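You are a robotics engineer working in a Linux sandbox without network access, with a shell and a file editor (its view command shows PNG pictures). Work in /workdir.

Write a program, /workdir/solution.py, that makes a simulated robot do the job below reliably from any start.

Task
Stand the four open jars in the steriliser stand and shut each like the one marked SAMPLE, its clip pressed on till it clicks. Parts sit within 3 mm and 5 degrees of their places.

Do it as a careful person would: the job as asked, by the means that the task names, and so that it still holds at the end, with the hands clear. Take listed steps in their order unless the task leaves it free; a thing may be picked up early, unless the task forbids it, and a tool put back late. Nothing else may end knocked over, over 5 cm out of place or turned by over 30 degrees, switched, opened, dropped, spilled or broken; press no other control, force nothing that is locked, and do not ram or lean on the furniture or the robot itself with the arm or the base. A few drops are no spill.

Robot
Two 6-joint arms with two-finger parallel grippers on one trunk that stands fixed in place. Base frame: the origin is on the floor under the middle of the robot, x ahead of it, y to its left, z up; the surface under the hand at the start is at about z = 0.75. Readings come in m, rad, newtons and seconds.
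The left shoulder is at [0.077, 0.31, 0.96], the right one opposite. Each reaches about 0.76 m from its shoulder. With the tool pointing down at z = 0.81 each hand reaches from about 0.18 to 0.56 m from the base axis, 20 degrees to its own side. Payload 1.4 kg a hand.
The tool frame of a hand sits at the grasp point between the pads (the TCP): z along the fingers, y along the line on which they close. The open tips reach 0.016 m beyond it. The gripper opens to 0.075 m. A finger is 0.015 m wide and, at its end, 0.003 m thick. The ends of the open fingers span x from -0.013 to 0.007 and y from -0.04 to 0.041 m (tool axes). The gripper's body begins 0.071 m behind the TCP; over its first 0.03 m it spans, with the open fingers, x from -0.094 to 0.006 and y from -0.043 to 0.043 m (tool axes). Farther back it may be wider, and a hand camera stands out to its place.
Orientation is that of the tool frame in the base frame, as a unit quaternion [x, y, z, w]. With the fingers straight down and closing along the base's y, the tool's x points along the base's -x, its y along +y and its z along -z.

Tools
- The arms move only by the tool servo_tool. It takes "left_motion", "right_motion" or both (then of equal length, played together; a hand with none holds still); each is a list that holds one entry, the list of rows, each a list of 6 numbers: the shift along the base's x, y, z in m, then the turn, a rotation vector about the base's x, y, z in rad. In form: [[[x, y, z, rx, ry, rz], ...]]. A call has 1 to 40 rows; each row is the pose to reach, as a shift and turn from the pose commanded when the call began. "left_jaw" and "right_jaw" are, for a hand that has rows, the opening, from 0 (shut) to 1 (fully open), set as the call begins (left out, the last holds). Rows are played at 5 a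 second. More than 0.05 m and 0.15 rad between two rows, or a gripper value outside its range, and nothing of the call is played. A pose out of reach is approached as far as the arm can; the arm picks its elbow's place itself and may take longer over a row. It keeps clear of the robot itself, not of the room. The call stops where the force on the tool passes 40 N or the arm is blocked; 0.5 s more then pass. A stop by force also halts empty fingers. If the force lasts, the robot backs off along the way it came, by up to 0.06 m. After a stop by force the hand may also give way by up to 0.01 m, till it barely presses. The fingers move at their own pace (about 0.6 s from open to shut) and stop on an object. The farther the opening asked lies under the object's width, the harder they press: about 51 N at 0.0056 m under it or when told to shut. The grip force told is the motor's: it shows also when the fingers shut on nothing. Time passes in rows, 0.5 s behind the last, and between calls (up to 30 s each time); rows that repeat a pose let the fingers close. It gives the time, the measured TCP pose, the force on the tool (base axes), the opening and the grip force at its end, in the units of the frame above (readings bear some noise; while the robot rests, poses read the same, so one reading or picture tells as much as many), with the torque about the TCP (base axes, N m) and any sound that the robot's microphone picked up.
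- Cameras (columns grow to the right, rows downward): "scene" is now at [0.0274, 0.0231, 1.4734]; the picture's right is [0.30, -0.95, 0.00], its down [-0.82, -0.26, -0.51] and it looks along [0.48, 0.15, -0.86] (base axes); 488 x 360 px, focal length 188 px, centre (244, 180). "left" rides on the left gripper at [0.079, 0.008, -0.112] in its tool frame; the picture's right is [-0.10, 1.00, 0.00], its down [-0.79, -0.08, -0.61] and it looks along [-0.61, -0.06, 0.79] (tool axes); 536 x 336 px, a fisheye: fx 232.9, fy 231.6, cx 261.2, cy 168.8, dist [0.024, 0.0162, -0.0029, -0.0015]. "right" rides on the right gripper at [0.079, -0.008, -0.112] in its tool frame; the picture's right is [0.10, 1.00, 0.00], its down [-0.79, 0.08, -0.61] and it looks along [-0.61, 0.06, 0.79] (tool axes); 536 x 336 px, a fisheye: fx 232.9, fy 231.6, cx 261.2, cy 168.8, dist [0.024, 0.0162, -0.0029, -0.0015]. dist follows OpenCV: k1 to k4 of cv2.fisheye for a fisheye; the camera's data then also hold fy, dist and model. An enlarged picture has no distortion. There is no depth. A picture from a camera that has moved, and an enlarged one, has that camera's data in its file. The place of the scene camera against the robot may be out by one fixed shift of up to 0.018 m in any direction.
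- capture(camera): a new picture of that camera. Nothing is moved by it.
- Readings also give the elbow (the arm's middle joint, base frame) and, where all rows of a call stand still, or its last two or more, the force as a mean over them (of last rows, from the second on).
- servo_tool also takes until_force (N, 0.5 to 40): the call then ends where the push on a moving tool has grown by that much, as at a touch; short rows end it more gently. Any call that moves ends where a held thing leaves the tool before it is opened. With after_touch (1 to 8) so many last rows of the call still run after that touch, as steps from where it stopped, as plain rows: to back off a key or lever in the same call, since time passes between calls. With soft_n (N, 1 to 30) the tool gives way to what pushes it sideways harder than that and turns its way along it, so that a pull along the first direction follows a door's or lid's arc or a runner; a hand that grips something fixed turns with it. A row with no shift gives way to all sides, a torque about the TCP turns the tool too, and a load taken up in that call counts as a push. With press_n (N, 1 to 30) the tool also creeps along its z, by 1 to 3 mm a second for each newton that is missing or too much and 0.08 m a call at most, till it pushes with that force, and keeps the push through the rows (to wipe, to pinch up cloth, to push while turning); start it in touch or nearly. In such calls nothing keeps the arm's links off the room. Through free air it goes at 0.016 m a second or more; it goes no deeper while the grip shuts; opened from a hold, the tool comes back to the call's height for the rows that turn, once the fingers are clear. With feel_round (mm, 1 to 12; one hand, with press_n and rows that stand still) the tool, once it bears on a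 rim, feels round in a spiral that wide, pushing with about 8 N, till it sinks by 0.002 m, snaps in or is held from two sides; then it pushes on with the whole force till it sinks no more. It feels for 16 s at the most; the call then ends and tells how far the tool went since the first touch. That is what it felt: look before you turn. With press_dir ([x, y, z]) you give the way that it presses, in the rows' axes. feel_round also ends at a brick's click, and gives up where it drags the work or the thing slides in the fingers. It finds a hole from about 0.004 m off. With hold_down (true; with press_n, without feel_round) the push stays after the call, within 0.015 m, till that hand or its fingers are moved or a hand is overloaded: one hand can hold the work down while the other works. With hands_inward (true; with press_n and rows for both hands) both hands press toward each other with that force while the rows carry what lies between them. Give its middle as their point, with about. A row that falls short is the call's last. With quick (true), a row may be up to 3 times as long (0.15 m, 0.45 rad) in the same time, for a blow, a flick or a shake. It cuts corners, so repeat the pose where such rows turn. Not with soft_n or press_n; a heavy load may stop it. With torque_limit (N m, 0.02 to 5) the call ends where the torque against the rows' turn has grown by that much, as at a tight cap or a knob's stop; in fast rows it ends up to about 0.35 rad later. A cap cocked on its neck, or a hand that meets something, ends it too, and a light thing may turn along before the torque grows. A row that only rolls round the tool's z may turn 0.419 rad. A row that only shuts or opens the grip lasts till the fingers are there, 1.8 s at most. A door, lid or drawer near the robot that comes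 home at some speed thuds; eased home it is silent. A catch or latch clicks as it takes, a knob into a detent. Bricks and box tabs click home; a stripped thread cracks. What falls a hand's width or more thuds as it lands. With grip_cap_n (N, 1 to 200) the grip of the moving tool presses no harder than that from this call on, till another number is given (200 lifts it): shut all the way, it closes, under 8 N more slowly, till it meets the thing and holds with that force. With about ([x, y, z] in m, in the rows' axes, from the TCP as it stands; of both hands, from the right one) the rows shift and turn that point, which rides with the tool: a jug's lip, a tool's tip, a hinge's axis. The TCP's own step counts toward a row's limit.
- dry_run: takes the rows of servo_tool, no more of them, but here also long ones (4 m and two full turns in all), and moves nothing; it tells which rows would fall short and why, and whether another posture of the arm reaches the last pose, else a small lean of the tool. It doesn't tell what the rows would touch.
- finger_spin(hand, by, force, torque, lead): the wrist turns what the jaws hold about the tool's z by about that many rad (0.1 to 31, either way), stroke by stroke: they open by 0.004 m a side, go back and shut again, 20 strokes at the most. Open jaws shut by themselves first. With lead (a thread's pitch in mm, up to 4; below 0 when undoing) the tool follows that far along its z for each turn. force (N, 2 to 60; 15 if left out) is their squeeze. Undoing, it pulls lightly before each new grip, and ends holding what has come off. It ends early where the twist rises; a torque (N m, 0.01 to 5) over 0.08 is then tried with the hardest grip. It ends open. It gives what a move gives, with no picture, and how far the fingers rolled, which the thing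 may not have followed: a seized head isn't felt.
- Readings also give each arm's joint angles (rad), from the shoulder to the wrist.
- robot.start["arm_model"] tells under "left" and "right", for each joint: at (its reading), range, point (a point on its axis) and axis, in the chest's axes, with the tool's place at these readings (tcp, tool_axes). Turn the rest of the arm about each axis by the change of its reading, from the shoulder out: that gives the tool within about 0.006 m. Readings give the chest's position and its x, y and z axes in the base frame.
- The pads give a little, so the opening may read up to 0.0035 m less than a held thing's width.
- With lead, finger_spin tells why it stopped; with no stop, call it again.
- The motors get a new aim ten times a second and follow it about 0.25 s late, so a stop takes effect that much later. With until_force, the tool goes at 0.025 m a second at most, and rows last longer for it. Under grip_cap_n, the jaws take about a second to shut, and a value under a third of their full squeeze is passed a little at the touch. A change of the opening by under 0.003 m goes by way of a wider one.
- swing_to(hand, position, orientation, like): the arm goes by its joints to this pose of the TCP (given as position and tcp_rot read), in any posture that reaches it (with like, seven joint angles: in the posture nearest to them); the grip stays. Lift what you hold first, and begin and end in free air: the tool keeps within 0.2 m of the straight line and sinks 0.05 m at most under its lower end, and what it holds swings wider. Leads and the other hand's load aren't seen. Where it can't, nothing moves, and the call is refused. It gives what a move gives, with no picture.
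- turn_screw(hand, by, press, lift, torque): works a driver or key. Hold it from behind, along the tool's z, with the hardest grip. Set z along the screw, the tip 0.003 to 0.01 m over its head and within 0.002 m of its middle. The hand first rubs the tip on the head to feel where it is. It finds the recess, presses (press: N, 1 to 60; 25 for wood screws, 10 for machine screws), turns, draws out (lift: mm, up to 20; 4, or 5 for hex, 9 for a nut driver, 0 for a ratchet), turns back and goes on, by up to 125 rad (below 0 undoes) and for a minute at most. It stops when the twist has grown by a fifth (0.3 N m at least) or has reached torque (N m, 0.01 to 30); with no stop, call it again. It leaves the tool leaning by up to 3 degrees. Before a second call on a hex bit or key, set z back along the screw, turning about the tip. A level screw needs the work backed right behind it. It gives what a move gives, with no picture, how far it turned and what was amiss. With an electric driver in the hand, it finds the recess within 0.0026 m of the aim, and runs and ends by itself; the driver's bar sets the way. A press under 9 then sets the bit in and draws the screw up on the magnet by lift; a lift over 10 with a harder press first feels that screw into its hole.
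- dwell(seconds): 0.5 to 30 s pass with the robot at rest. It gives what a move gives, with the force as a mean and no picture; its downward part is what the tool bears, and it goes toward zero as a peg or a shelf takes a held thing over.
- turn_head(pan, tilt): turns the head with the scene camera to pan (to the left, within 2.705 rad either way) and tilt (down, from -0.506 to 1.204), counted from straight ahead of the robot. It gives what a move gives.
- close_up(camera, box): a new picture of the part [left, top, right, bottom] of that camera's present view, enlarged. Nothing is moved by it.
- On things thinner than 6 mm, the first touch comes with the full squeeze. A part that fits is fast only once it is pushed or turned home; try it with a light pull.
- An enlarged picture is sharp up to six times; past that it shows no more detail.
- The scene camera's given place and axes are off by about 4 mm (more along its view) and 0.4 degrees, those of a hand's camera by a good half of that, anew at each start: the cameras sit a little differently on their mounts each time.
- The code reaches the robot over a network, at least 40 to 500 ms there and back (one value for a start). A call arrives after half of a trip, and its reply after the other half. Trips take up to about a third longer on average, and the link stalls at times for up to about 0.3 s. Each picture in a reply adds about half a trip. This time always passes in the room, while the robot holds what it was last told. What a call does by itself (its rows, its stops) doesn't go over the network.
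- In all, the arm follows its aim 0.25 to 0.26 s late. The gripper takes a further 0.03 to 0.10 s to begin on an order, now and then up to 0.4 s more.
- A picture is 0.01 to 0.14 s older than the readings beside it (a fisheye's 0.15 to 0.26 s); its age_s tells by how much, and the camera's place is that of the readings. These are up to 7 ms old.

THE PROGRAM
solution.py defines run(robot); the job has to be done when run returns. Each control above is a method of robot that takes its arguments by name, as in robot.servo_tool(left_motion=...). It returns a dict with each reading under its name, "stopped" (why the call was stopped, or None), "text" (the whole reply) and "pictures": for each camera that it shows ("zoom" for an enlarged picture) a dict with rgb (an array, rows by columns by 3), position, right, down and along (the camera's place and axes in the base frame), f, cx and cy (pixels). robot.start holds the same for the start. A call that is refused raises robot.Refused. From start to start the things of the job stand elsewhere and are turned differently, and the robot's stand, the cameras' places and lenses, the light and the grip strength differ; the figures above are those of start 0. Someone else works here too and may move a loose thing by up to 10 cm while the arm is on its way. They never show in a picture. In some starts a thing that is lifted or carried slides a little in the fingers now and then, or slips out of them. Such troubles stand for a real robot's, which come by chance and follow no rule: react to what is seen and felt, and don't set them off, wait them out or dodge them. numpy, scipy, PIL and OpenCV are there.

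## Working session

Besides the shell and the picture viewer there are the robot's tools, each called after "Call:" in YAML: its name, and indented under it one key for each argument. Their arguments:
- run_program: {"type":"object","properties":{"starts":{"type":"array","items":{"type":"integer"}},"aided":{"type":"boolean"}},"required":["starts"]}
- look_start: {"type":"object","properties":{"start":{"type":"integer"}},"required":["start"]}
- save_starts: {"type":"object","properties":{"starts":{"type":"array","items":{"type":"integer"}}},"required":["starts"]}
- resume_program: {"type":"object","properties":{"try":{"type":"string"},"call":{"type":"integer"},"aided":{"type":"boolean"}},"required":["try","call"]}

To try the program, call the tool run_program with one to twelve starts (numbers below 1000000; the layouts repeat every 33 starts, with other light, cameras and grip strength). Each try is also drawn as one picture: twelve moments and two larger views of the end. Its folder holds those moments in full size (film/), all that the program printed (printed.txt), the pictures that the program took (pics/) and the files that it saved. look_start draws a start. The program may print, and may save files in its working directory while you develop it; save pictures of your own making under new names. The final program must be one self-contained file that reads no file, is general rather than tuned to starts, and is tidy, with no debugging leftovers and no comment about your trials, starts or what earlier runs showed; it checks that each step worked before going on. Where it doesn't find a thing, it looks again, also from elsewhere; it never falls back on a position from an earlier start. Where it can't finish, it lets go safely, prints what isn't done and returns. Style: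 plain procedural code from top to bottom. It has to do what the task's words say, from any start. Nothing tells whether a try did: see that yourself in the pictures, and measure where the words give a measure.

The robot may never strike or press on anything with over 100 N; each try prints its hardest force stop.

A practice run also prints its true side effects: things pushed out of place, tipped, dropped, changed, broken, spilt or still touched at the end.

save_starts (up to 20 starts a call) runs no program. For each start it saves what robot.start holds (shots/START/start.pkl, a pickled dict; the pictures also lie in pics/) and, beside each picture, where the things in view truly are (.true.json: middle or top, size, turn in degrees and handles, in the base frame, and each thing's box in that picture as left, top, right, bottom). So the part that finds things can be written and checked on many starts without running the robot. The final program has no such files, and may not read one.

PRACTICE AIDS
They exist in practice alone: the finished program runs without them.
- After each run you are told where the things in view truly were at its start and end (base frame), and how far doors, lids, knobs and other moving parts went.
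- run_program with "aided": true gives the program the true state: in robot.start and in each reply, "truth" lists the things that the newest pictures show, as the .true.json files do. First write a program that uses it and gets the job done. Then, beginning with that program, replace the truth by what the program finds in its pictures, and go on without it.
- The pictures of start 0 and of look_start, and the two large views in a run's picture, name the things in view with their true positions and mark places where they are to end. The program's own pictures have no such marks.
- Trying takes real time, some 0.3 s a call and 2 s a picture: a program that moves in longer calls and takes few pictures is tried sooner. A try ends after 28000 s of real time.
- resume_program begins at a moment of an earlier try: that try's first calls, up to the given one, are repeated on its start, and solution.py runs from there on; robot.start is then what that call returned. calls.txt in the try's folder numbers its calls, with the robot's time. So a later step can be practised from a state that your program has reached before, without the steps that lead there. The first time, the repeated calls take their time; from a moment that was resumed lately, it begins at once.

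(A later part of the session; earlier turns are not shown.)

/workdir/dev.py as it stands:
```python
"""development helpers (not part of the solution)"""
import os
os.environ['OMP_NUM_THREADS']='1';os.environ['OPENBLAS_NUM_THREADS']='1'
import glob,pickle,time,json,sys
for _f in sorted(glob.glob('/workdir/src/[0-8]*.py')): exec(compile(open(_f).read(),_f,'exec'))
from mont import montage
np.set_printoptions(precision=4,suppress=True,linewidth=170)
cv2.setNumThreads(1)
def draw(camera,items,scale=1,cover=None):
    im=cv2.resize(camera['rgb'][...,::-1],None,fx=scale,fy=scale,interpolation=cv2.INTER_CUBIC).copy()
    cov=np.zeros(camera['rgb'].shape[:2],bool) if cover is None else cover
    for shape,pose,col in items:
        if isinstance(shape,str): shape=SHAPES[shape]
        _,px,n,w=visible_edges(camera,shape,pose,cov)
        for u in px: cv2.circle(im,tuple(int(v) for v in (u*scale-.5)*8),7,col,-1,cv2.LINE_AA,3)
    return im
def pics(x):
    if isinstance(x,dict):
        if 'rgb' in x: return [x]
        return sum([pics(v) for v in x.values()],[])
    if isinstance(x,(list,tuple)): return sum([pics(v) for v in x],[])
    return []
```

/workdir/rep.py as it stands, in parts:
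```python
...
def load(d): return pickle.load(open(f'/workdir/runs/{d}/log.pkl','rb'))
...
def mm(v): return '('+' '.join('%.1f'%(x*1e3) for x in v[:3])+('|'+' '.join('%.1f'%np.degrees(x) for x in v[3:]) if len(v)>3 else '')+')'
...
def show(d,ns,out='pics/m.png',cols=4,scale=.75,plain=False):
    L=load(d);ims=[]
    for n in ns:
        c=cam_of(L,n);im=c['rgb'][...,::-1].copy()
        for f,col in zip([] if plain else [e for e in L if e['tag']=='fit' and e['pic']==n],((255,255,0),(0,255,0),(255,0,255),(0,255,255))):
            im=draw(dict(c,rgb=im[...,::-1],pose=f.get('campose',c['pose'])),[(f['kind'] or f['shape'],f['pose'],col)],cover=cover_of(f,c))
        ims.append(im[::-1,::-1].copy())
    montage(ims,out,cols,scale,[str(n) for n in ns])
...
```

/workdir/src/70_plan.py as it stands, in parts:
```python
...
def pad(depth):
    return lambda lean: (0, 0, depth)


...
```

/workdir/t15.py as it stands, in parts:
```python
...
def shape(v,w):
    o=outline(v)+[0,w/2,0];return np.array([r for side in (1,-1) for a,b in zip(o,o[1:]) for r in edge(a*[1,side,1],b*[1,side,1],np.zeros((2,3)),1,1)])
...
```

View /workdir/runs/026_start67/film.png

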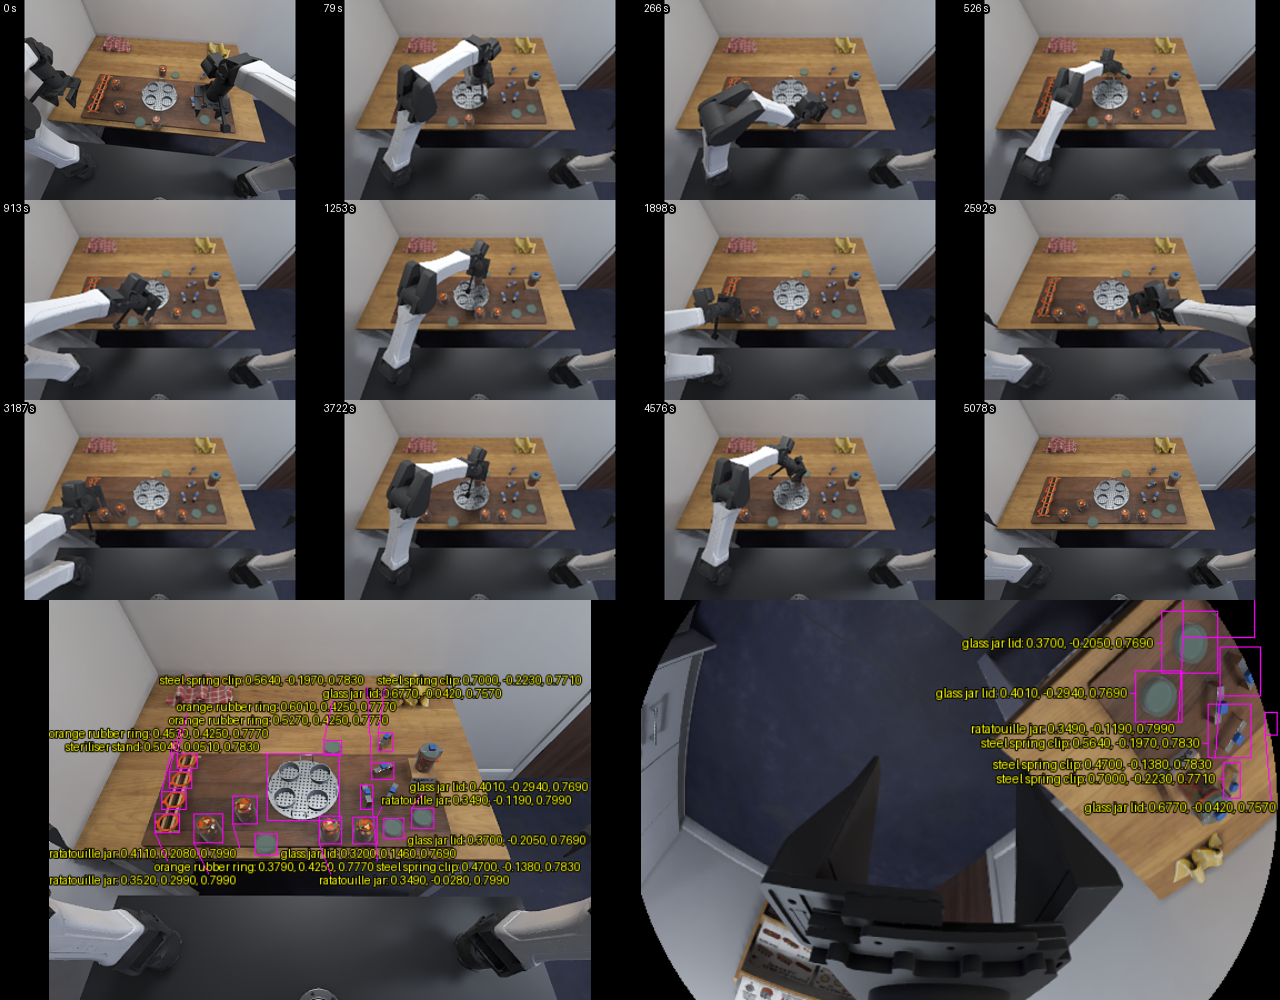

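```bash
cd /workdir && cat > t42.py <<'EOF'
"""t42 RUN [nmin nmax [name]]: when did things truly move"""
from rep import *
L=load(sys.argv[1]);lo,hi=(int(sys.argv[2]),int(sys.argv[3])) if len(sys.argv)>2 else (0,9999)
nm=sys.argv[4] if len(sys.argv)>4 else ''
last={};k=-1
for e in L:
    if e['tag']=='move':
        k+=1
        if lo<=e['n']<=hi: print('#',k,e['n'],e['kind'],e['arm'])
    if e['tag']=='truth':
        for t in e['truth']:
            key=t['name'];p=np.array(t['centre']);y=t['yaw']
            c=[q for q in last.get(key,[]) if np.linalg.norm(q[0]-p)<.0012 and abs((q[1]-y+180)%360-180)<2 and q[2]==t['tilt']]
            if not c:
                if key in last and lo<=e['n']<=hi and e['n']>12 and nm in key: print('  ',e['n'],key.split()[-1],p,y,t['tilt'])
                last.setdefault(key,[]).append((p,y,t['tilt']))
EOF
python3 t42.py 026_start67 0 345; python3 - <<'EOF'
import sys;sys.argv=['x','026_start67','0','0']
from rep import *
L=load('026_start67')
for e in L:
    if e['tag']=='play' and (139<=e['n']<=147 or 205<e['n']<=215 or 308<e['n']<=318): print(e['n'],e['by'],e['rows'],mm(e['tip'][:3,3]),(e['joints']).round(2),(e['lag']*1e3).round(),e['load'])
    if e['tag']=='call' and (141<=e['n']<=147 or 209<e['n']<=215): print('   ',e['n'],e['r']['right_contact_force'])
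EOF
```

```text
# 0 89 jar left
   115 jar [ 0.352 -0.085  0.826] -2.0 2
   125 jar [ 0.36  -0.091  0.799] -1.0 0
# 1 135 lid right
# 2 157 lid right
# 3 180 lid right
# 4 202 lid right
# 5 225 lid left
   267 stand [0.503 0.051 0.783] -95.0 0
# 6 277 lid right
# 7 305 lid right
   318 lid [ 0.677 -0.042  0.757] -134.0 0
# 8 328 jar left
   343 jar [0.556 0.012 0.841] 74.0 4
139 hand_view 1 (673.6 -33.2 807.6) [ 0.34  1.21  0.92  0.28 -0.   -1.66] [  7.  33.  10. -21. -18.  13.] 0.0
    141 [-4.6, -2.5, 4.7]
141 creep 9 (676.6 -33.7 784.8) [ 0.35  1.27  0.92  0.22 -0.06 -1.65] [ 11.  34.   1. -29. -25.  12.] 0.0
    142 [-5.6, -4.1, 4.5]
142 creep 6 (676.9 -31.1 777.9) [ 0.36  1.28  0.92  0.2  -0.07 -1.65] [  8.  35.  -1. -27. -20.   9.] 0.0
    143 [11.3, 6.2, -3.8]
143 draw_near 14 (651.5 -83.9 766.2) [ 0.28  1.14  1.26  0.01 -0.   -1.58] [-20. -13.  27.  72.   1.  24.] -4.0
    144 [1.9, 1.2, -2.5]
144 relax 4 (651.7 -82.0 766.5) [ 0.28  1.14  1.26  0.01 -0.   -1.59] [ -2. -10.   1.   1.  -3.   7.] 0.0
    145 [5.0, 1.6, -5.4]
145 rise 8 (652.0 -81.7 813.4) [ 0.28  1.03  1.26  0.11  0.   -1.59] [ -0. -45.  -5.  23.   1.   3.] 0.0
    146 [4.9, 0.0, -5.7]
146 hand_view 1 (651.9 -81.7 813.5) [ 0.28  1.03  1.26  0.11  0.   -1.59] [ -1. -44.  -5.  22.   1.   3.] 0.0
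206 hand_view 1 (675.4 -34.5 803.8) [ 0.34  1.25  0.84  0.36 -0.01 -1.67] [  5.  28.  12. -28. -18.  18.] 0.0
208 creep 9 (678.3 -33.5 784.9) [ 0.35  1.29  0.84  0.3  -0.06 -1.65] [ 10.  33.  -1. -26. -20.  14.] 0.0
209 creep 6 (678.8 -29.9 780.6) [ 0.35  1.31  0.84  0.27 -0.06 -1.64] [  7.  37.  -3. -19. -10.   6.] 0.0
    210 [-4.0, -0.6, 3.4]
210 creep 6 (678.9 -31.4 776.9) [ 0.35  1.31  0.84  0.27 -0.06 -1.64] [  3.  36.  -2. -11. -20.   9.] 0.0
    211 [11.0, 4.7, -2.9]
211 draw_near 14 (653.1 -69.8 765.5) [ 0.3   1.16  1.2   0.07 -0.03 -1.59] [-17. -23.  39.  75.   9.  23.] -4.0
    212 [0.0, 0.3, -0.6]
212 relax 4 (654.0 -69.1 766.1) [ 0.3   1.16  1.2   0.06 -0.03 -1.6 ] [ -1. -11.  -1.  -0.  -5.   6.] 0.0
    213 [3.1, 1.1, -4.8]
213 rise 8 (654.1 -68.3 813.6) [ 0.3   1.06  1.2   0.16 -0.03 -1.6 ] [ -2. -44.  -5.  18.   0.   2.] 0.0
    214 [4.9, 1.8, -5.3]
214 hand_view 1 (653.8 -68.3 813.4) [ 0.3   1.06  1.2   0.16 -0.03 -1.6 ] [ -2. -44.  -6.  16.  -0.   2.] 0.0
309 hand_view 1 (676.7 -33.8 812.2) [ 0.34  1.29  0.69  0.51  0.   -1.66] [  9.  36.   8. -16. -20.  13.] 0.0
311 creep 9 (678.4 -31.8 784.1) [ 0.35  1.36  0.67  0.47 -0.05 -1.65] [ 10.  24.  20. -45. -25.  11.] 0.0
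312 creep 6 (683.9 -30.1 788.4) [ 0.35  1.36  0.67  0.43 -0.06 -1.66] [  4.  39. -11. -21. -19.   7.] 0.0
313 creep 6 (680.7 -30.8 777.1) [ 0.35  1.37  0.67  0.43 -0.06 -1.64] [  4.  37.  -3.  -9. -12.  14.] 0.0
314 draw_near 13 (661.0 -51.2 776.2) [ 0.33  1.21  1.02  0.24 -0.04 -1.62] [-17.  -3.  36.  72.  -0.  32.] -4.0
315 relax 5 (661.6 -48.6 777.4) [ 0.33  1.21  1.01  0.23 -0.04 -1.62] [-1. -9. -0.  4. -9.  2.] 0.0
316 rise 8 (662.9 -47.1 829.1) [ 0.33  1.11  1.02  0.31 -0.04 -1.62] [  0. -37. -11.  30.  -5.  -2.] 0.0
317 hand_view 1 (662.8 -47.1 829.2) [ 0.33  1.11  1.02  0.31 -0.04 -1.62] [  0. -36. -11.  29.  -5.  -2.] 0.0
```

```bash
cd /workdir && python3 rep.py 026_start92 0 2 | cut -c1-200; python3 t42.py 026_start92 0 200; python3 rep.py 026_start77 18 21 | cut -c1-200;  python3 t42.py 026_start77 780 1000
```

```text
  fit20 mount_by_fingertips None 0.93 (2.7 -0.2 -1.1|0.0 0.0 0.0)
   calibrate True
  fit55 mount_by_fingertips None 0.96 (2.2 2.0 0.1|0.0 0.0 0.0)
   calibrate True

#0 n90 t168 clip left 54° [703.  48. 750.]->[365.  19. 762.] rest cost 13.4 cpu 4
  fit95 refit clip 0.52 (-1.7 -0.4 1.4|0.3 0.9 -0.3)
  creep (1.4 0.7 -29.9) (1.1 0.2 -7.5) (1.0 0.0 2.6) rot [ 0.2 -0.2  0.8]
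  took False 54.8

#1 n110 t231 clip left 48° [701.  47. 750.]->[365.  19. 762.] rest cost 17.5 cpu 4
  fit115 refit clip 0.18 (-2.7 1.0 -1.0|2.3 -0.1 3.2)
  took False 54.8

#2 n125 t265 clip right 54° [700.  52. 752.]->[425. -11. 762.] rest cost 19.0 cpu 4
  fit130 refit clip 0.23 (-3.3 -3.3 -1.4|-0.0 -1.4 0.8)
  took False 55.0
# 0 90 clip left
   105 clip [0.703 0.047 0.758] 121.0 90
# 1 110 clip left
# 2 125 clip right
# 3 140 jar left
   156 jar [0.561 0.092 0.842] 46.0 3
   170 jar [0.564 0.092 0.803] 47.0 0
# 4 180 jar left
   195 jar [0.562 0.189 0.843] -26.0 2

#18 n827 t1718 clip left 58° [701.  -8. 751.]->[364.  -9. 762.] rest cost 15.6 cpu 3
  fit832 refit clip 0.59 (3.7 -2.1 1.0|-2.1 -1.0 -0.6)
  creep (4.5 -1.9 -41.6) (2.2 -1.3 -1.7) (0.9 -0.4 -3.2) (2.1 -1.0 8.4) rot [-0.2 -1.6  0.3]
  took False 35.5

#19 n846 t1766 clip right 58° [705. -10. 750.]->[391. 291. 762.] rest cost 25.0 cpu 4
  fit851 refit clip 0.65 (5.3 2.7 -2.9|-0.8 0.2 -0.8)
  took False 54.9

#20 n861 t1809 clip right 62° [710.  -7. 750.]->[361. 321. 762.] rest cost 27.2 cpu 3
  fit866 refit clip 0.67 (1.5 1.2 -3.0|-0.7 0.2 0.2)
  creep (3.1 3.0 -31.6) (-0.2 0.2 -9.0) (-0.8 0.9 -2.3) (-1.4 -0.2 -1.9) rot [-0.4  1.3  1.2]
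  took False 54.6
  fit893 refit clip 0.61 (-6.4 1.1 -4.0|0.7 0.3 -11.3)

#21 n896 t1898 clip right 62° [705.  -5. 746.]->[361. 321. 762.] rest cost 27.0 cpu 4
  fit901 refit clip 0.69 (5.3 3.3 1.2|0.5 -0.8 -0.4)
  fit907 refit clip 0.68 (1.6 0.9 -0.0|-0.6 0.4 0.2)
  creep (3.7 2.5 -28.1) (1.2 1.1 -5.3) (-0.9 0.2 -5.5) (-0.2 0.2 -3.4) (0.8 0.4 0.2) rot [-0.8  2.   0.6]
  took False 54.8
  fit935 refit clip 0.32 (1.5 11.4 -5.0|-3.1 -3.8 0.4)
  fit941 refit clip 0.67 (-0.2 1.6 3.4|-2.1 0.6 1.0)
# 17 783 clip left
   804 clip [0.462 0.126 0.89 ] -92.0 6
   817 jar [0.462 0.127 0.803] 149.0 0
   817 clip [0.462 0.127 0.84 ] -90.0 0
# 18 827 clip left
# 19 846 clip right
# 20 861 clip right
# 21 896 clip right
```

```bash
cd /workdir && python3 - <<'EOF'
import sys;sys.argv=['x','z']
import importlib
src=open('rep.py').read().split("if sys.argv[1:2]")[0];exec(src)
import cv2
ims=[]
for d,ns in (('026_start92',[95,115,130]),('026_start77',[832,851,866,901,907])):
    show(d,ns,'pics/m_%s.png'%d[-2:],cols=5,scale=.7)
a,b=cv2.imread('pics/m_92.png'),cv2.imread('pics/m_77.png')
w=max(a.shape[1],b.shape[1]);pad=lambda i:cv2.copyMakeBorder(i,0,0,0,w-i.shape[1],0)
cv2.imwrite('pics/m.png',np.r_[pad(a),pad(b)])
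for d in ('026_start92','026_start77'):
    L=load(d)
    for e in L:
        if e['tag']=='move' and e['kind']=='clip' and not e['final']: print(d,e['n'],e['pose'][:3,:3].round(2).tolist(),'hold',e['hold'][:3].round(3).tolist())
EOF
```

```text
026_start92 90 [[0.98, -0.21, -0.01], [0.21, 0.98, 0.0], [0.01, -0.0, 1.0]] hold [[-0.0, 0.588, 0.809, -0.007], [1.0, 0.0, 0.0, 0.0], [-0.0, 0.809, -0.588, 0.04]]
026_start92 110 [[0.98, -0.2, 0.01], [0.2, 0.98, -0.0], [-0.01, 0.01, 1.0]] hold [[-0.0, 0.669, 0.743, -0.007], [1.0, 0.0, 0.0, 0.0], [-0.0, 0.743, -0.669, 0.041]]
026_start92 125 [[0.85, -0.52, -0.01], [0.52, 0.85, -0.08], [0.04, 0.06, 1.0]] hold [[-0.0, 0.588, 0.809, -0.007], [1.0, 0.0, 0.0, 0.0], [-0.0, 0.809, -0.588, 0.04]]
026_start77 677 [[0.72, -0.7, -0.0], [0.7, 0.72, -0.01], [0.01, 0.0, 1.0]] hold [[-1.0, 0.0, 0.0, 0.0], [0.0, 1.0, 0.0, 0.0], [0.0, 0.0, -1.0, 0.048]]
026_start77 750 [[-0.4, -0.92, -0.05], [0.92, -0.4, 0.01], [-0.03, -0.04, 1.0]] hold [[-0.0, -1.0, 0.0, -0.0], [-0.766, 0.0, 0.643, -0.006], [-0.643, 0.0, -0.766, 0.045]]
026_start77 827 [[0.08, -1.0, 0.01], [1.0, 0.08, -0.03], [0.03, 0.02, 1.0]] hold [[-0.0, -1.0, 0.0, -0.0], [-0.53, 0.0, 0.848, -0.008], [-0.848, 0.0, -0.53, 0.042]]
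026_start77 846 [[0.09, -1.0, -0.0], [1.0, 0.09, 0.0], [-0.0, -0.0, 1.0]] hold [[-0.0, -0.53, 0.848, -0.008], [-1.0, 0.0, 0.0, 0.0], [-0.0, -0.848, -0.53, 0.04]]
026_start77 861 [[0.1, -0.99, -0.0], [0.99, 0.1, 0.02], [-0.02, -0.0, 1.0]] hold [[-0.0, -0.469, 0.883, -0.008], [-1.0, 0.0, 0.0, 0.0], [-0.0, -0.883, -0.469, 0.039]]
026_start77 896 [[0.29, -0.96, 0.01], [0.96, 0.29, 0.01], [-0.02, 0.01, 1.0]] hold [[-0.0, -0.469, 0.883, -0.008], [-1.0, 0.0, 0.0, 0.0], [-0.0, -0.883, -0.469, 0.039]]
```

View /workdir/pics/m.png

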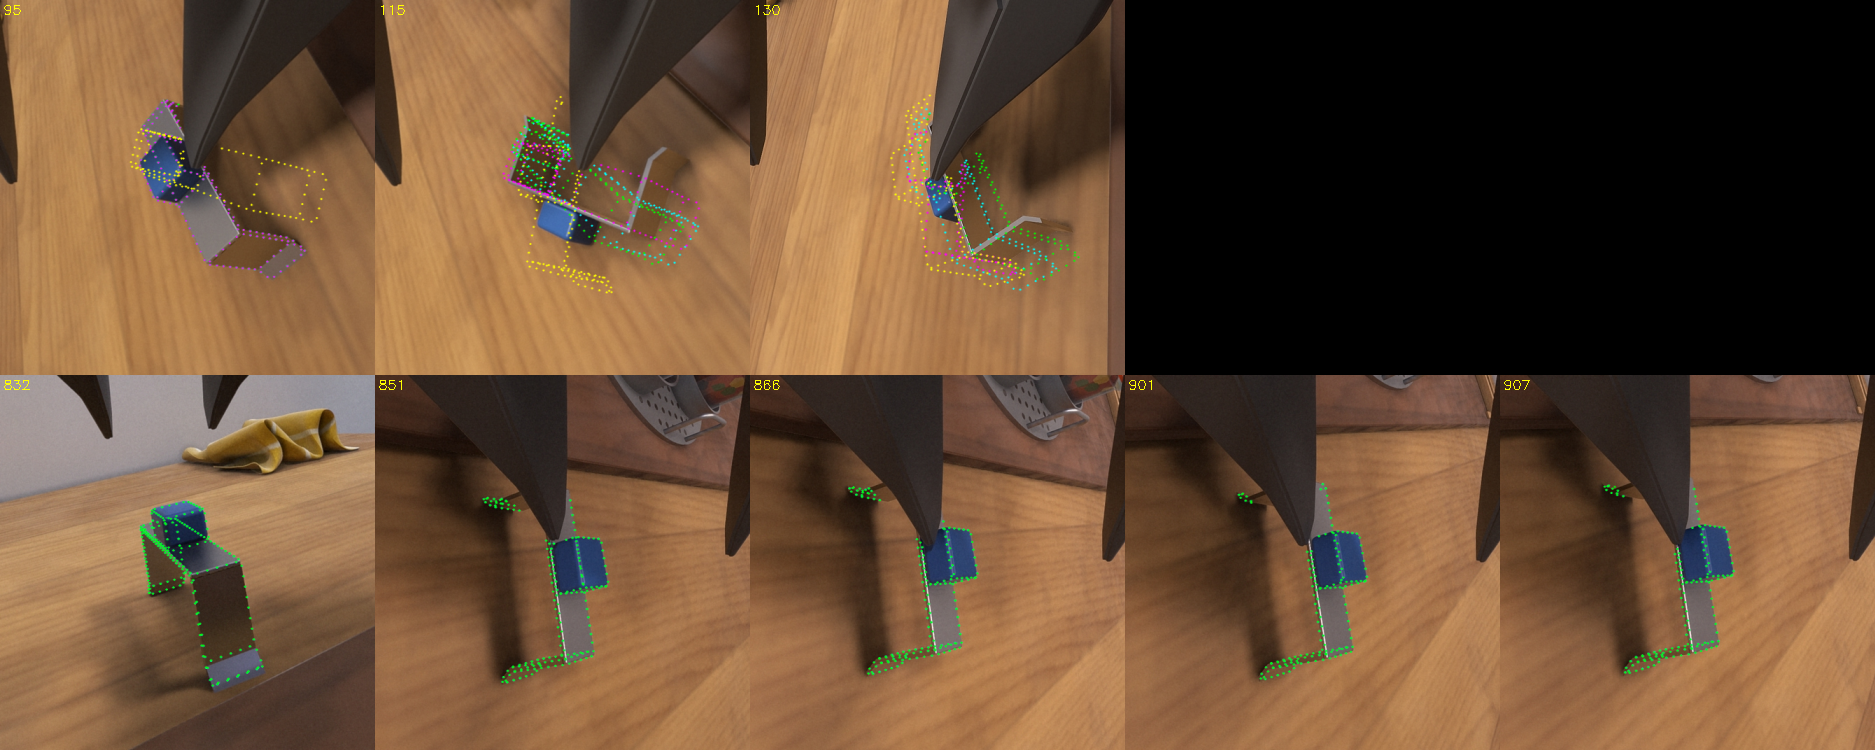

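```bash
cd /workdir && cat > t43.py <<'EOF'
"""t43 RUN n0 n1 : plays in a range"""
src=open('rep.py').read().split("if sys.argv[1:2]")[0];exec(src)
L=load(sys.argv[1]);a,b=int(sys.argv[2]),int(sys.argv[3]);F={}
for e in L:
    if e['tag']=='call': F=e['r']
    if e['tag']=='play' and a<=e['n']<=b and e['by']!='hand_view': print(e['n'],e['by'],e['rows'],mm(e['tip'][:3,3]),e['joints'].round(3),(e['lag']*1e3).round().astype(int),'w%.1f'%(e['opening']*1e3),e['load'],F.get(e['arm']+'_contact_force'))
EOF
python3 t43.py 026_start92 93 101; python3 t43.py 026_start77 828 838;python3 t43.py 026_start77 850 853; python3 t43.py 026_start77 864 873; python3 t43.py 026_start77 906 915
```

```text
93 arrive 24 (692.8 47.0 822.1) [-0.537  1.318  0.758  0.177  0.441 -1.326] [  7  39  -2 -10 -19  12] w55.0 0.0 [0.8, -1.7, 3.1]
96 creep 9 (693.1 47.5 798.0) [-0.524  1.349  0.756  0.169  0.379 -1.316] [  8  33  -3 -20 -26  12] w55.0 0.0 [-7.7, 4.2, 4.0]
97 creep 6 (693.2 47.7 788.0) [-0.521  1.368  0.754  0.155  0.368 -1.316] [  8  28  -4 -25 -21   5] w55.0 0.0 [-11.2, 5.1, 4.2]
98 set_jaws 5 (699.1 45.9 795.0) [-0.518  1.367  0.754  0.115  0.363 -1.318] [  5  30  -4  14 -16   7] w12.1 0.0 [-4.8, 1.8, 3.5]
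99 set_jaws 5 (698.9 46.2 794.1) [-0.518  1.37   0.749  0.12   0.365 -1.318] [  5  26   1   9 -18   7] w54.8 0.0 [-13.6, 6.4, 3.8]
100 rise 8 (700.2 45.0 841.9) [-0.519  1.277  0.752  0.2    0.365 -1.318] [ -2 -37  -9  26   8   0] w54.8 0.0 [7.3, -5.1, -4.4]
101 travel 17 (687.8 50.8 916.9) [-0.521  1.083  0.845  0.291  0.365 -1.319] [  0  -1  23 -27  -2   0] w54.8 0.0 [7.9, -3.8, 1.5]
828 travel 29 (665.4 7.3 910.5) [-0.498  1.012  0.873  0.276  0.185  0.021] [ -7  28 -12 -35  19  14] w35.5 0.0 [-13.3, 7.8, 0.1]
830 arrive 25 (692.2 -5.2 836.6) [-0.496  1.257  0.708  0.167  0.187  0.028] [  7  41   5 -20 -18  18] w35.5 0.0 [-1.5, -0.4, 3.8]
833 creep 9 (694.2 -5.4 794.0) [-0.477  1.334  0.714  0.087  0.12   0.063] [  8  33  -8 -25 -19  16] w35.5 0.0 [-10.5, 4.8, 3.2]
834 creep 6 (695.5 -6.3 795.6) [-0.473  1.334  0.713  0.08   0.103  0.061] [  8  13  -3 -26 -20  11] w35.5 0.0 [-3.6, 1.0, 2.2]
835 creep 6 (694.3 -5.7 784.0) [-0.473  1.354  0.712  0.068  0.103  0.063] [  3  20  -2 -29  -7   7] w35.5 0.0 [-14.5, 6.9, 3.7]
836 rise 8 (699.0 -7.8 842.7) [-0.473  1.254  0.707  0.133  0.103  0.061] [ -1 -38   2  36   0   2] w35.5 0.0 [14.2, -7.8, -3.3]
837 travel 19 (676.9 3.5 923.8) [-0.473  1.013  0.86   0.225  0.103  0.061] [ -1  -6  12 -23   0   3] w35.5 0.0 [10.2, -4.2, 1.9]
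838 travel 29 (180.2 481.5 1000.3) [ 0.999 -0.047  1.793  1.38   0.015  0.007] [  6 -19  14  21 -15 -12] w35.5 0.0 [5.3, 6.4, 2.8]
852 travel 21 (674.1 -25.0 960.2) [0.347 1.002 0.871 0.422 0.546 1.918] [  1  33   4 -14  -3   1] w54.9 0.0 [0.5, -1.1, 3.2]
853 travel 36 (179.6 -480.4 1001.9) [-0.887 -0.005  1.747  1.503 -0.01  -0.094] [ -8 -20  18  17 -19 -15] w54.9 0.0 [4.6, -4.9, 3.8]
864 arrive 27 (703.8 -14.1 818.4) [0.346 1.408 0.642 0.229 0.555 1.873] [  8  35   9 -23 -19  19] w54.9 0.0 [-2.4, -1.8, 3.6]
867 creep 9 (707.2 -11.3 798.6) [0.365 1.463 0.639 0.15  0.478 1.89 ] [  8  35  -1 -17 -19  16] w54.9 0.0 [-3.1, -2.1, 3.8]
868 creep 6 (707.8 -12.1 791.9) [0.365 1.482 0.632 0.133 0.475 1.89 ] [  4  33   3 -19 -18   9] w54.9 0.0 [-3.1, -2.6, 3.0]
869 creep 6 (708.4 -10.9 791.5) [0.365 1.492 0.614 0.139 0.477 1.89 ] [  8  25  14 -14 -10   9] w54.9 0.0 [-3.3, -0.8, 4.5]
870 set_jaws 5 (710.0 -7.5 797.1) [0.369 1.491 0.616 0.113 0.478 1.895] [  5  26  12  13 -12   4] w11.8 0.0 [-3.0, -1.2, 3.3]
871 set_jaws 5 (709.5 -7.7 796.6) [0.369 1.487 0.625 0.108 0.478 1.895] [  5  30   3  18 -12   4] w54.6 0.0 [-4.1, -2.1, 2.5]
872 rise 9 (713.5 -9.3 845.3) [0.363 1.398 0.609 0.218 0.487 1.895] [ -1 -50  12  16  19   3] w54.6 0.0 [11.6, 5.1, -5.7]
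873 travel 19 (686.1 -19.8 942.0) [0.362 1.044 0.912 0.271 0.487 1.897] [  0  35 -37 -17  -2   1] w54.6 0.0 [-15.3, -4.6, 0.5]
908 creep 9 (705.2 -6.3 794.8) [0.423 1.427 0.756 0.003 0.267 1.744] [  8  28   1 -29 -18  16] w54.6 0.0 [-6.7, -4.1, 4.0]
909 creep 6 (707.3 -5.3 795.0) [ 0.424  1.439  0.754 -0.033  0.264  1.744] [  4  31  -6 -21  -8   8] w54.6 0.0 [-6.6, -4.2, 5.0]
910 creep 6 (706.6 -5.4 792.9) [ 0.424  1.44   0.758 -0.037  0.265  1.744] [  4  37 -12  -3 -11   9] w54.6 0.0 [-6.6, -3.3, 4.0]
911 creep 6 (705.6 -5.5 789.3) [ 0.424  1.445  0.759 -0.037  0.265  1.744] [  4  36  -9  -6 -10   8] w54.6 0.0 [-7.2, -3.1, 4.4]
912 set_jaws 5 (710.3 -2.1 800.5) [ 0.426  1.448  0.747 -0.073  0.265  1.752] [  2  32   3  30 -10   0] w11.8 0.0 [-7.1, -3.6, 3.7]
913 set_jaws 5 (708.6 -2.8 796.6) [ 0.426  1.448  0.749 -0.058  0.265  1.752] [  2  33   1  15 -10   0] w54.8 0.0 [-5.0, -2.0, 4.5]
914 rise 9 (712.0 -2.1 846.9) [0.424 1.347 0.736 0.071 0.269 1.752] [  1 -48   6  16   3   2] w54.8 0.0 [6.5, 3.3, -5.5]
915 travel 19 (699.1 -8.8 971.6) [0.423 1.052 0.852 0.199 0.269 1.754] [  2  33  20 -24  -3   1] w54.8 0.0 [1.9, 0.8, 4.4]
```

```bash
cd /workdir && python3 rep.py 026_start66 19 24 | cut -c1-190 | grep -v "holes\|stack_foot"; python3 t42.py 026_start66 880 1250 clip
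```

```text
#19 n842 t1523 clip left 40° [587. -14. 758.]->[403. 204. 819.] SEAT cost 7.3 cpu 4
  fit847 refit clip 0.63 (0.2 -1.1 0.8|-2.1 1.6 -0.9)
  creep (3.5 0.5 -31.6) (-0.0 1.0 -10.1) (-0.5 -0.6 0.1) rot [ 0.5  0.7 -0.6]
  took True 22.0
  fit857 held_part clip 0.37 (-2.1 2.1 -2.9|2.5 2.7 1.6)
  fit863 held_part clip 0.54 (-3.9 3.9 -0.8|4.7 5.4 -1.1)
  fit869 held_part clip 0.61 (-0.6 -0.1 -0.1|-0.2 0.6 -0.3)
  creep (2.1 0.8 -15.0) (1.1 0.3 -0.8) (-1.2 0.1 -2.2) (-0.3 0.4 -2.4) rot [ 0.6  0.3 -2.2]
  creep (-0.3 0.4 -30.9) (-1.3 0.6 -10.2) (-2.4 -0.0 -4.2) (-1.3 0.2 1.4) rot [ 1.  -2.6 -2.3]
  creep (-1.3 0.2 -2.6) (-1.4 0.3 -2.0) (-1.3 0.6 -2.0) rot [ 1.  -2.6 -2.2]
  play 878 press_home 4 (404.3 205.1 819.0) [ 4. 37. 30. 24. 33. 10.] w21.5 -4
  play 879 press_home 4 (404.7 205.5 817.2) [ 6. 59. 47. 78. 83.  7.] w21.5 -8
  play 880 press_home 4 (403.7 204.7 815.4) [  2.  79.  61. 131. 148.   2.] w21.5 -12
  play 881 press_home 4 (399.2 203.3 810.0) [  4.  96.  77. 171. 193.  -5.] w21.5 -16
   lower False
  fit889 held_part clip 0.63 (0.4 -2.7 0.1|-0.9 1.1 -0.2)
  creep (2.0 2.8 -16.7) (0.4 -0.4 -0.6) rot [ 0.1  0.8 -1.5]
  creep (0.4 -0.4 -29.1) (-1.9 -0.0 -11.2) (-1.4 -0.3 -0.6) (-1.4 -0.1 -0.9) (-1.4 -0.0 -1.1) rot [ 0.7 -1.6 -1.7]
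  creep (-1.4 -0.0 -5.1) (-1.7 0.0 -2.0) (-2.2 1.2 -2.1) rot [ 1.2 -1.7 -1.4]
  play 897 press_home 4 (406.7 203.9 819.0) [ 6. 37. 31. 25. 31. 12.] w20.6 -4
  play 898 press_home 4 (406.7 204.6 817.5) [-0. 55. 48. 79. 91.  8.] w20.5 -8
  play 899 press_home 4 (405.7 203.6 815.6) [  4.  80.  60. 134. 143.   3.] w20.5 -12
  play 900 press_home 4 (401.8 202.6 810.2) [  3.  95.  77. 177. 192.  -1.] w20.4 -16
   lower False
  fit908 held_part clip 0.42 (-0.9 -3.7 1.3|-4.7 0.6 -0.9)
  fit914 held_part clip 0.46 (-0.8 1.2 -0.0|1.2 1.0 -0.1)
  creep (1.1 -1.8 -17.2) (1.3 -0.7 -0.2) (0.2 -0.1 -0.9) rot [ 0.4  1.5 -1.8]
  creep (0.2 -0.1 -29.4) (-2.4 -0.0 -10.9) (-0.7 -0.1 0.0) rot [ 0.2 -1.3 -1.9]
  creep (-0.7 -0.1 -4.0) (-1.3 -0.3 -1.8) (-0.8 -0.1 -0.5) rot [ 0.2 -1.6 -1.9]
  play 921 press_home 4 (406.8 203.6 817.5) [ 6. 39. 35. -0. 10. 12.] w16.8 -4
  play 922 press_home 4 (407.6 203.5 816.4) [ 2. 65. 51. 29. 48. 11.] w16.8 -8
  play 923 press_home 4 (407.7 202.1 815.1) [ 1. 90. 70. 54. 89.  7.] w16.8 -12
  play 924 press_home 4 (405.5 202.4 809.0) [  1. 103.  91.  75. 118.   5.] w16.8 -16
   lower False
  fit932 held_part clip 0.42 (-2.2 -0.4 0.5|-0.2 1.3 -0.4)
  fit937 held_part clip 0.59 (0.2 -0.4 -0.1|-0.7 0.5 -0.0)
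  creep (2.6 0.8 -29.1) (-0.7 0.4 -9.2) (1.5 -0.7 0.3) (-1.7 -1.1 -2.8) (-0.3 -0.4 0.9) rot [ 0.3 -0.2  0.2]
  creep (-0.3 -0.4 -3.1) (0.6 0.2 0.2) rot [ 0.4 -0.5  0.1]
   lower True
  fit946 refit clip 0.28 (-3.9 4.4 3.0|5.5 6.2 -4.1)
  put False (474.4 395.8 763.8) (-26.3 192.9 -54.9)

#20 n956 t1726 clip left 20° [474. 396. 764.]->[403. 204. 819.] SEAT cost 1.3 cpu 0
  fit961 refit clip 0.18 (-2.2 -0.7 -1.8|0.4 1.5 -3.2)
  took False 37.8

#21 n970 t1746 clip left -80° [483. 396. 770.]->[ 298. -149.  770.] rest cost 12.0 cpu 6
  fit975 refit clip 0.66 (-0.8 1.0 -0.8|1.0 -0.6 -0.1)
  creep (-0.9 2.4 -36.3) (-0.6 -0.0 -9.2) (1.5 0.1 -1.3) rot [ 0.3 -1.  -0.3]
  took True 62.1
  fit985 held_part clip 0.71 (-0.1 -0.0 -0.2|-0.0 0.4 -0.4)
  creep (-0.1 0.8 -33.2) (1.5 -3.4 -6.6) (0.1 1.0 -2.1) (-0.2 0.7 -2.1) (0.0 0.9 -2.0) rot [ 0.4 -0.1 -0.2]
  creep (0.0 0.9 -6.0) (-0.1 1.0 -5.8) (0.0 1.2 -5.6) rot [ 0.4 -0.1 -0.2]
   lower True
  fit995 refit clip 0.66 (0.2 -2.3 6.5|-1.9 -0.0 1.0)
  put True (297.8 -151.2 776.5) (-103.8 -259.1 -42.2)

#22 n1005 t1815 clip right 58° [ 298. -151.  776.]->[403. 204. 819.] SEAT cost 5.7 cpu 6
  fit1010 refit clip 0.82 (-0.5 1.7 -4.3|0.6 0.7 0.9)
  creep (-0.3 1.2 -40.5) (-0.2 0.8 -10.7) (-0.5 -0.3 -9.1) (-0.8 0.2 -8.3) (-0.6 -0.2 -8.3) (-0.5 -0.3 -8.1) (-0.4 1.1 -0.5) rot [ 3.7  1.1 -3.5]
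  took True 16.9
  fit1024 held_part clip 0.82 (0.2 1.4 -3.9|-1.1 1.8 0.1)
  fit1030 held_part clip 0.81 (0.1 -0.0 -0.0|-0.2 0.0 -0.2)
  creep (-0.3 0.7 -15.7) (0.5 0.5 0.1) rot [-0.8  0.7 -0.4]
  creep (0.5 0.5 -28.4) (-0.1 -0.4 -8.6) (-0.1 -0.7 -1.5) rot [ 0.2  0.3 -0.6]
  creep (-0.1 -0.7 -5.5) (-1.1 -1.8 -3.8) (-1.2 -2.8 -2.8) rot [-0.1  1.   0.1]
   lower False
  fit1042 held_part clip 0.81 (0.2 -0.0 0.0|0.0 -0.3 -0.1)
  creep (-0.2 0.6 -15.5) (1.0 1.6 2.2) (0.0 0.9 0.4) (0.1 0.9 0.3) (-0.3 -0.3 -0.6) rot [-1.2  1.2 -0.5]
  creep (-0.3 -0.3 -29.1) (0.3 -0.4 -8.6) (-0.1 -0.5 -0.9) rot [-0.1  0.5 -0.5]
  creep (-0.1 -0.5 -4.9) (-1.0 -2.0 -4.0) (-1.2 -2.7 -3.4) rot [-0.3  1.3  0. ]
   lower False
  fit1057 held_part clip 0.81 (0.0 -0.1 0.0|-0.2 -0.0 -0.2)
  creep (0.1 0.2 -17.1) (-0.0 0.7 0.1) rot [-0.8  0.7 -0.2]
  creep (-0.0 0.7 -28.4) (-0.1 0.3 -7.5) (-0.3 -0.7 -2.9) (-0.2 -0.9 -1.6) rot [ 0.   0.3 -0.3]
  creep (-0.2 -0.9 -5.6) (-1.3 -2.2 -4.3) (-1.6 -3.1 -4.7) rot [-0.2  1.3  0.5]
   lower False
  fit1070 held_part clip 0.80 (0.1 0.0 -0.1|0.0 0.1 0.1)
  creep (0.1 0.6 -16.2) (1.4 0.9 0.2) (-0.8 0.5 -2.1) (0.4 -0.3 -2.2) rot [-1.2  1.2 -0.4]
  creep (0.4 -0.3 -30.7) (0.2 0.2 -8.7) (-0.7 -0.9 -2.5) (-0.4 -1.2 -1.8) (0.1 -1.3 -1.7) rot [0.1 1.2 0.1]
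  creep (0.1 -1.3 -5.7) (-1.6 -2.1 -4.6) (-1.4 -2.6 -2.8) rot [-0.1  1.7  0.6]
   lower False
  fit1086 held_part clip 0.81 (0.2 0.1 0.1|0.7 -0.6 0.0)
  creep (0.0 -0.3 -17.1) (-1.1 0.2 -1.8) (0.0 -0.4 -2.1) rot [-1.9  1.7 -0.7]
  creep (0.0 -0.4 -30.6) (-0.3 -0.1 -10.6) (0.8 0.3 0.5) rot [-0.4  0.9 -0.6]
  creep (0.8 0.3 -3.5) (0.5 1.0 -0.7) rot [-0.2  0.8 -0.5]
  play 1092 press_home 5 (402.2 201.6 817.2) [  4.  66.  43.  95. -18.  16.] w16.8 -4
  !! 1093 stopped in row 5 (right hand): the arm was blocked; the commanded pose is now the measured one []
  play 1093 press_home 5 (404.8 204.0 820.6) [0. 0. 0. 0. 0. 0.] w16.8 -8
   lower False
  fit1101 held_part clip 0.78 (-0.1 -0.1 0.6|-1.4 1.6 -0.0)
  creep (-1.7 -0.6 -32.8) (-1.0 -0.4 -9.4) (-1.0 -0.0 -0.7) rot [ 0.8 -1.1  0.9]
  creep (-1.0 -0.0 -4.7) (-0.5 -0.3 -3.7) (-0.5 -0.1 -3.5) rot [ 1.  -1.2  0.6]
   lower True
  fit1109 refit clip 0.76 (1.8 0.2 1.2|-0.1 0.4 -1.0)
  put False (273.3 -228.2 771.2) (-128.0 -336.3 -47.5)

#23 n1119 t2029 clip right 64° [ 273. -228.  771.]->[403. 204. 819.] SEAT cost 9.2 cpu 6
  fit1124 refit clip 0.71 (-0.7 0.3 -0.1|-0.5 0.6 0.2)
  creep (-0.6 0.8 -36.4) (1.2 0.5 -11.2) (1.3 0.7 -10.2) (1.2 0.2 -9.7) (1.2 0.3 -9.5) (1.2 0.4 -9.5) (1.2 0.5 -9.5) rot [ 0.4 -0.5 -0.9]
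  fit1137 refit clip 0.72 (-0.5 -0.9 0.2|-0.2 0.2 0.5)
  creep (-0.0 -0.3 -35.2) (-0.6 0.2 -10.3) (-0.3 -0.1 -9.2) (-0.6 0.1 -8.6) (-0.3 -0.2 -8.5) (-0.3 -0.0 -8.5) (-0.3 0.5 -8.5) rot [ 1.1 -0.9 -0.9]
  fit1150 refit clip 0.72 (-0.6 -0.7 -1.6|2.8 -2.9 0.2)
  creep (-1.0 -0.5 -33.6) (-0.7 -0.6 -9.6) (-0.7 0.3 -7.8) (-0.2 -0.5 -7.4) (0.0 0.0 -7.2) (0.2 0.6 -6.9) (0.3 0.7 -6.8) rot [ 4.2 -3.6 -0.3]
  fit1163 refit clip 0.70 (-1.6 -2.8 1.1|-2.4 2.4 1.8)
  creep (-1.9 -1.6 -36.4) (2.1 0.2 -11.6) (1.7 0.3 -10.4) (1.4 0.3 -9.7) (1.7 0.4 -9.8) (1.6 0.3 -9.7) (1.8 0.4 -9.9) rot [ 0.4 -0.  -2.1]
  fit1176 refit clip 0.74 (-0.5 -1.1 0.4|-0.3 0.5 0.4)
  creep (0.2 -1.0 -35.0) (0.6 0.4 -10.8) (0.3 0.6 -10.0) (0.5 0.0 -9.3) (0.6 0.3 -9.1) (0.7 0.2 -9.0) (0.5 0.5 -8.9) rot [ 1.3 -1.4 -0.7]
  took False 37.8

#24 n1193 t2167 clip right 64° [ 269. -233.  771.]->[403. 204. 819.] SEAT cost 10.0 cpu 6
  fit1198 refit clip 0.70 (-0.4 -0.8 0.5|-0.4 -0.2 0.4)
  creep (-0.7 -0.6 -35.0) (0.5 -0.4 -13.0) (0.0 0.1 -11.7) (-0.1 0.1 -11.4) (0.1 0.1 -11.4) (0.2 0.1 -11.3) (-0.0 -0.1 -11.0) rot [ 2.9 -2.4 -1.8]
  fit1211 refit clip 0.74 (-0.3 -1.7 -1.1|2.7 -1.9 0.9)
  creep (-1.0 -1.1 -33.6) (-0.3 -0.3 -11.0) (-0.1 -0.2 -10.1) (-0.5 -0.3 -9.3) (-0.6 -0.2 -9.2) (-0.4 -0.5 -9.2) (-0.3 -0.5 -9.2) rot [ 3.9 -3.5  1.1]
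  fit1224 refit clip 0.71 (-1.0 -1.5 0.8|-2.1 1.4 0.7)
  creep (-0.4 -0.6 -35.7) (1.7 -0.5 -13.2) (0.7 0.0 -11.6) (0.6 -0.1 -11.3) (0.6 -0.5 -11.4) (0.6 -0.5 -11.4) (0.6 -0.9 -11.2) rot [ 3.4 -1.2 -4.3]
  fit1237 refit clip 0.72 (-0.1 -1.3 -1.2|2.5 -2.2 0.9)
  creep (-0.5 -1.2 -33.7) (0.1 -0.4 -11.1) (-0.3 0.2 -10.0) (-0.4 -0.6 -9.2) (-0.4 -0.6 -9.2) (-0.3 -0.7 -9.1) (-0.2 -0.6 -9.1) rot [ 4.4 -3.5  0.6]
  fit1250 refit clip 0.69 (-0.9 -2.1 1.0|-2.6 2.1 0.8)
  creep (-0.8 -1.0 -36.4) (1.5 0.2 -13.7) (0.4 0.1 -12.4) (0.3 -0.2 -12.1) (0.3 -0.5 -11.8) (0.3 -0.7 -11.8) (0.2 -1.0 -11.6) rot [ 4.2 -1.1 -5.8]
  took False 37.8
   889 clip [0.406 0.209 0.891] 14.0 22
   908 clip [0.409 0.21  0.892] 34.0 22
   914 clip [0.405 0.216 0.893] 32.0 3
   932 clip [0.481 0.394 0.822] 107.0 5
   937 clip [0.488 0.398 0.818] 108.0 21
   946 clip [0.472 0.394 0.77 ] 108.0 90
# 20 956 clip left
# 21 970 clip left
   985 clip [ 0.31  -0.122  0.801] -1.0 89
   995 clip [ 0.31  -0.123  0.77 ] 2.0 90
# 22 1005 clip right
   1024 clip [0.413 0.208 0.883] -44.0 7
   1030 clip [0.414 0.204 0.889] -44.0 9
   1057 clip [0.413 0.204 0.89 ] -44.0 9
   1101 clip [ 0.303 -0.207  0.806] -48.0 81
   1109 clip [ 0.302 -0.207  0.77 ] -46.0 90
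# 23 1119 clip right
   1150 clip [ 0.3   -0.208  0.77 ] -45.0 90
   1163 clip [ 0.299 -0.21   0.77 ] -44.0 90
   1176 clip [ 0.298 -0.212  0.77 ] -43.0 90
# 24 1193 clip right
   1211 clip [ 0.296 -0.214  0.77 ] -42.0 90
   1237 clip [ 0.295 -0.217  0.77 ] -40.0 90
   1250 clip [ 0.294 -0.218  0.77 ] -39.0 90
```

```bash
cd /workdir && f(){ echo "== $1"; python3 rep.py 026_start$1 $2 $3 | cut -c1-170 | grep -v "holes\|stack_foot\|calibrate\|mount_by\|^$"; }; f 70 16 19; f 89 14 14; f 89 17 18; python3 t42.py 026_start70 760 1000 clip; python3 t42.py 026_start89 700 900 clip
```

```text
== 70
#16 n711 t1480 clip right -130° [ 649. -173.  794.]->[ 309. -329.  770.] rest cost 20.9 cpu 6
  fit716 refit clip 0.69 (0.6 -2.3 -5.9|-1.9 1.2 -2.4)
  fit722 refit clip 0.69 (-0.3 0.2 -0.1|0.0 0.1 0.1)
  creep (-0.1 0.5 -45.1) (1.9 0.7 -7.4) (-1.8 0.1 -3.8) (-0.1 0.2 1.9) rot [ 0.6 -0.1  0. ]
  took False 75.2
#17 n738 t1541 clip right -130° [ 649. -175.  791.]->[ 309. -329.  770.] rest cost 25.0 cpu 6
  fit743 refit clip 0.69 (-0.0 -0.4 -3.9|-0.1 -0.2 -0.5)
  creep (1.3 -0.7 -48.4) (0.8 0.6 -8.4) (0.9 -0.2 0.1) rot [ 0.3 -0.2  0.2]
  took False 75.2
#18 n948 t2051 clip right -130° [ 649. -175.  791.]->[ 309. -329.  770.] rest cost 28.5 cpu 6
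  fit953 refit clip 0.73 (-0.4 0.6 -3.5|0.4 0.4 0.8)
  creep (-0.3 1.4 -49.8) (2.8 1.0 -5.4) (-0.7 1.0 -1.4) rot [0.1 0.2 0.3]
  took False 75.2
#19 n968 t2099 clip right -130° [ 648. -175.  791.]->[ 309. -329.  770.] rest cost 32.6 cpu 7
  fit973 refit clip 0.70 (1.6 -0.8 -3.7|-0.5 -0.0 -0.8)
  creep (3.1 -0.8 -47.5) (2.1 0.1 -7.4) (-0.3 -0.0 -1.6) rot [ 0.   0.9 -0.3]
  took True 68.0
  fit983 held_part clip 0.75 (-0.1 -0.9 -0.5|-0.8 0.1 -0.7)
  creep (-0.3 0.4 -32.2) (-1.1 0.9 -9.5) (0.9 -0.5 -1.3) (0.7 -0.4 -1.4) rot [0.1 0.1 0.6]
  creep (0.7 -0.4 -5.4) (0.9 -0.6 -5.1) (1.0 -1.5 -4.4) rot [-0.4 -0.2  0.7]
   lower True
  fit992 refit clip 0.71 (-1.2 0.4 2.3|-0.2 1.4 -1.4)
  put True (307.7 -328.5 772.3) (-107.5 -347.9 -46.4)
== 89
#14 n696 t1253 clip left 25° [233. -12. 762.]->[456. 106. 819.] SEAT cost 2.2 cpu 1
  fit701 refit clip 0.60 (6.2 -3.6 -3.9|-0.3 -7.7 -0.1)
  took False 38.0
== 89
#17 n792 t1427 clip right 130° [ 547. -250.  762.]->[322. 245. 770.] rest cost 14.9 cpu 6
  fit797 refit clip 0.52 (-1.9 -1.4 0.9|-1.1 7.4 -0.1)
  fit803 refit clip 0.54 (-0.2 0.0 0.0|0.2 -0.1 0.3)
  creep (-0.8 0.3 -42.1) (-1.0 0.2 -10.4) (1.5 0.4 -1.1) (1.4 0.1 -1.9) rot [ 0.1 -0.3  0.1]
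  took False 74.9
#18 n819 t1480 clip right 130° [ 545. -252.  768.]->[322. 245. 770.] rest cost 21.3 cpu 6
  fit824 refit clip 0.57 (2.4 1.7 -4.9|-0.1 -0.8 -0.5)
  fit830 refit clip 0.56 (0.3 0.4 -0.1|-0.2 -0.0 -0.2)
  creep (0.5 0.8 -41.4) (1.0 -0.0 -8.9) (-1.6 -0.8 -1.7) (-1.7 -0.6 -2.1) (-1.6 -0.5 -1.2) (-2.0 -0.7 -1.9) (-2.0 -0.5 -1.9) rot [ 0.3  0.7 -0.1]
  took True 62.7
  fit844 held_part clip 0.59 (-2.0 -2.2 0.6|-3.4 3.4 0.2)
  fit850 held_part clip 0.61 (-0.2 -0.2 0.4|-0.3 0.4 0.0)
  creep (0.6 -1.2 -34.3) (-0.5 1.7 -8.6) (-1.1 -0.9 -8.1) (-0.9 -2.1 -7.6) (-1.2 -2.6 -7.2) rot [-0.2  0.5  0.2]
  creep (-1.2 -2.6 -11.2) (-1.7 -3.4 -11.6) (-1.7 -4.2 -10.7) rot [-0.5  0.6  0.2]
   lower True
   anchor None
  fit861 refit clip 0.21 (-2.0 -0.9 -6.6|4.5 -2.3 -2.4)
  put True (321.8 245.6 780.3) (-39.7 138.0 -38.4)
# 18 948 clip right
# 19 968 clip right
   983 clip [ 0.31  -0.315  0.804] 177.0 89
   992 clip [ 0.308 -0.312  0.77 ] 178.0 90
# 15 711 clip left
# 16 748 clip right
   770 clip [0.36  0.    0.887] 162.0 2
   782 clip [0.361 0.004 0.84 ] 163.0 0
# 17 792 clip right
   814 clip [ 0.569 -0.249  0.763] 108.0 101
# 18 819 clip right
   844 clip [0.333 0.241 0.791] 130.0 91
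   850 clip [0.336 0.247 0.798] 131.0 86
   861 clip [0.339 0.25  0.77 ] 131.0 90
# 19 871 clip left
```

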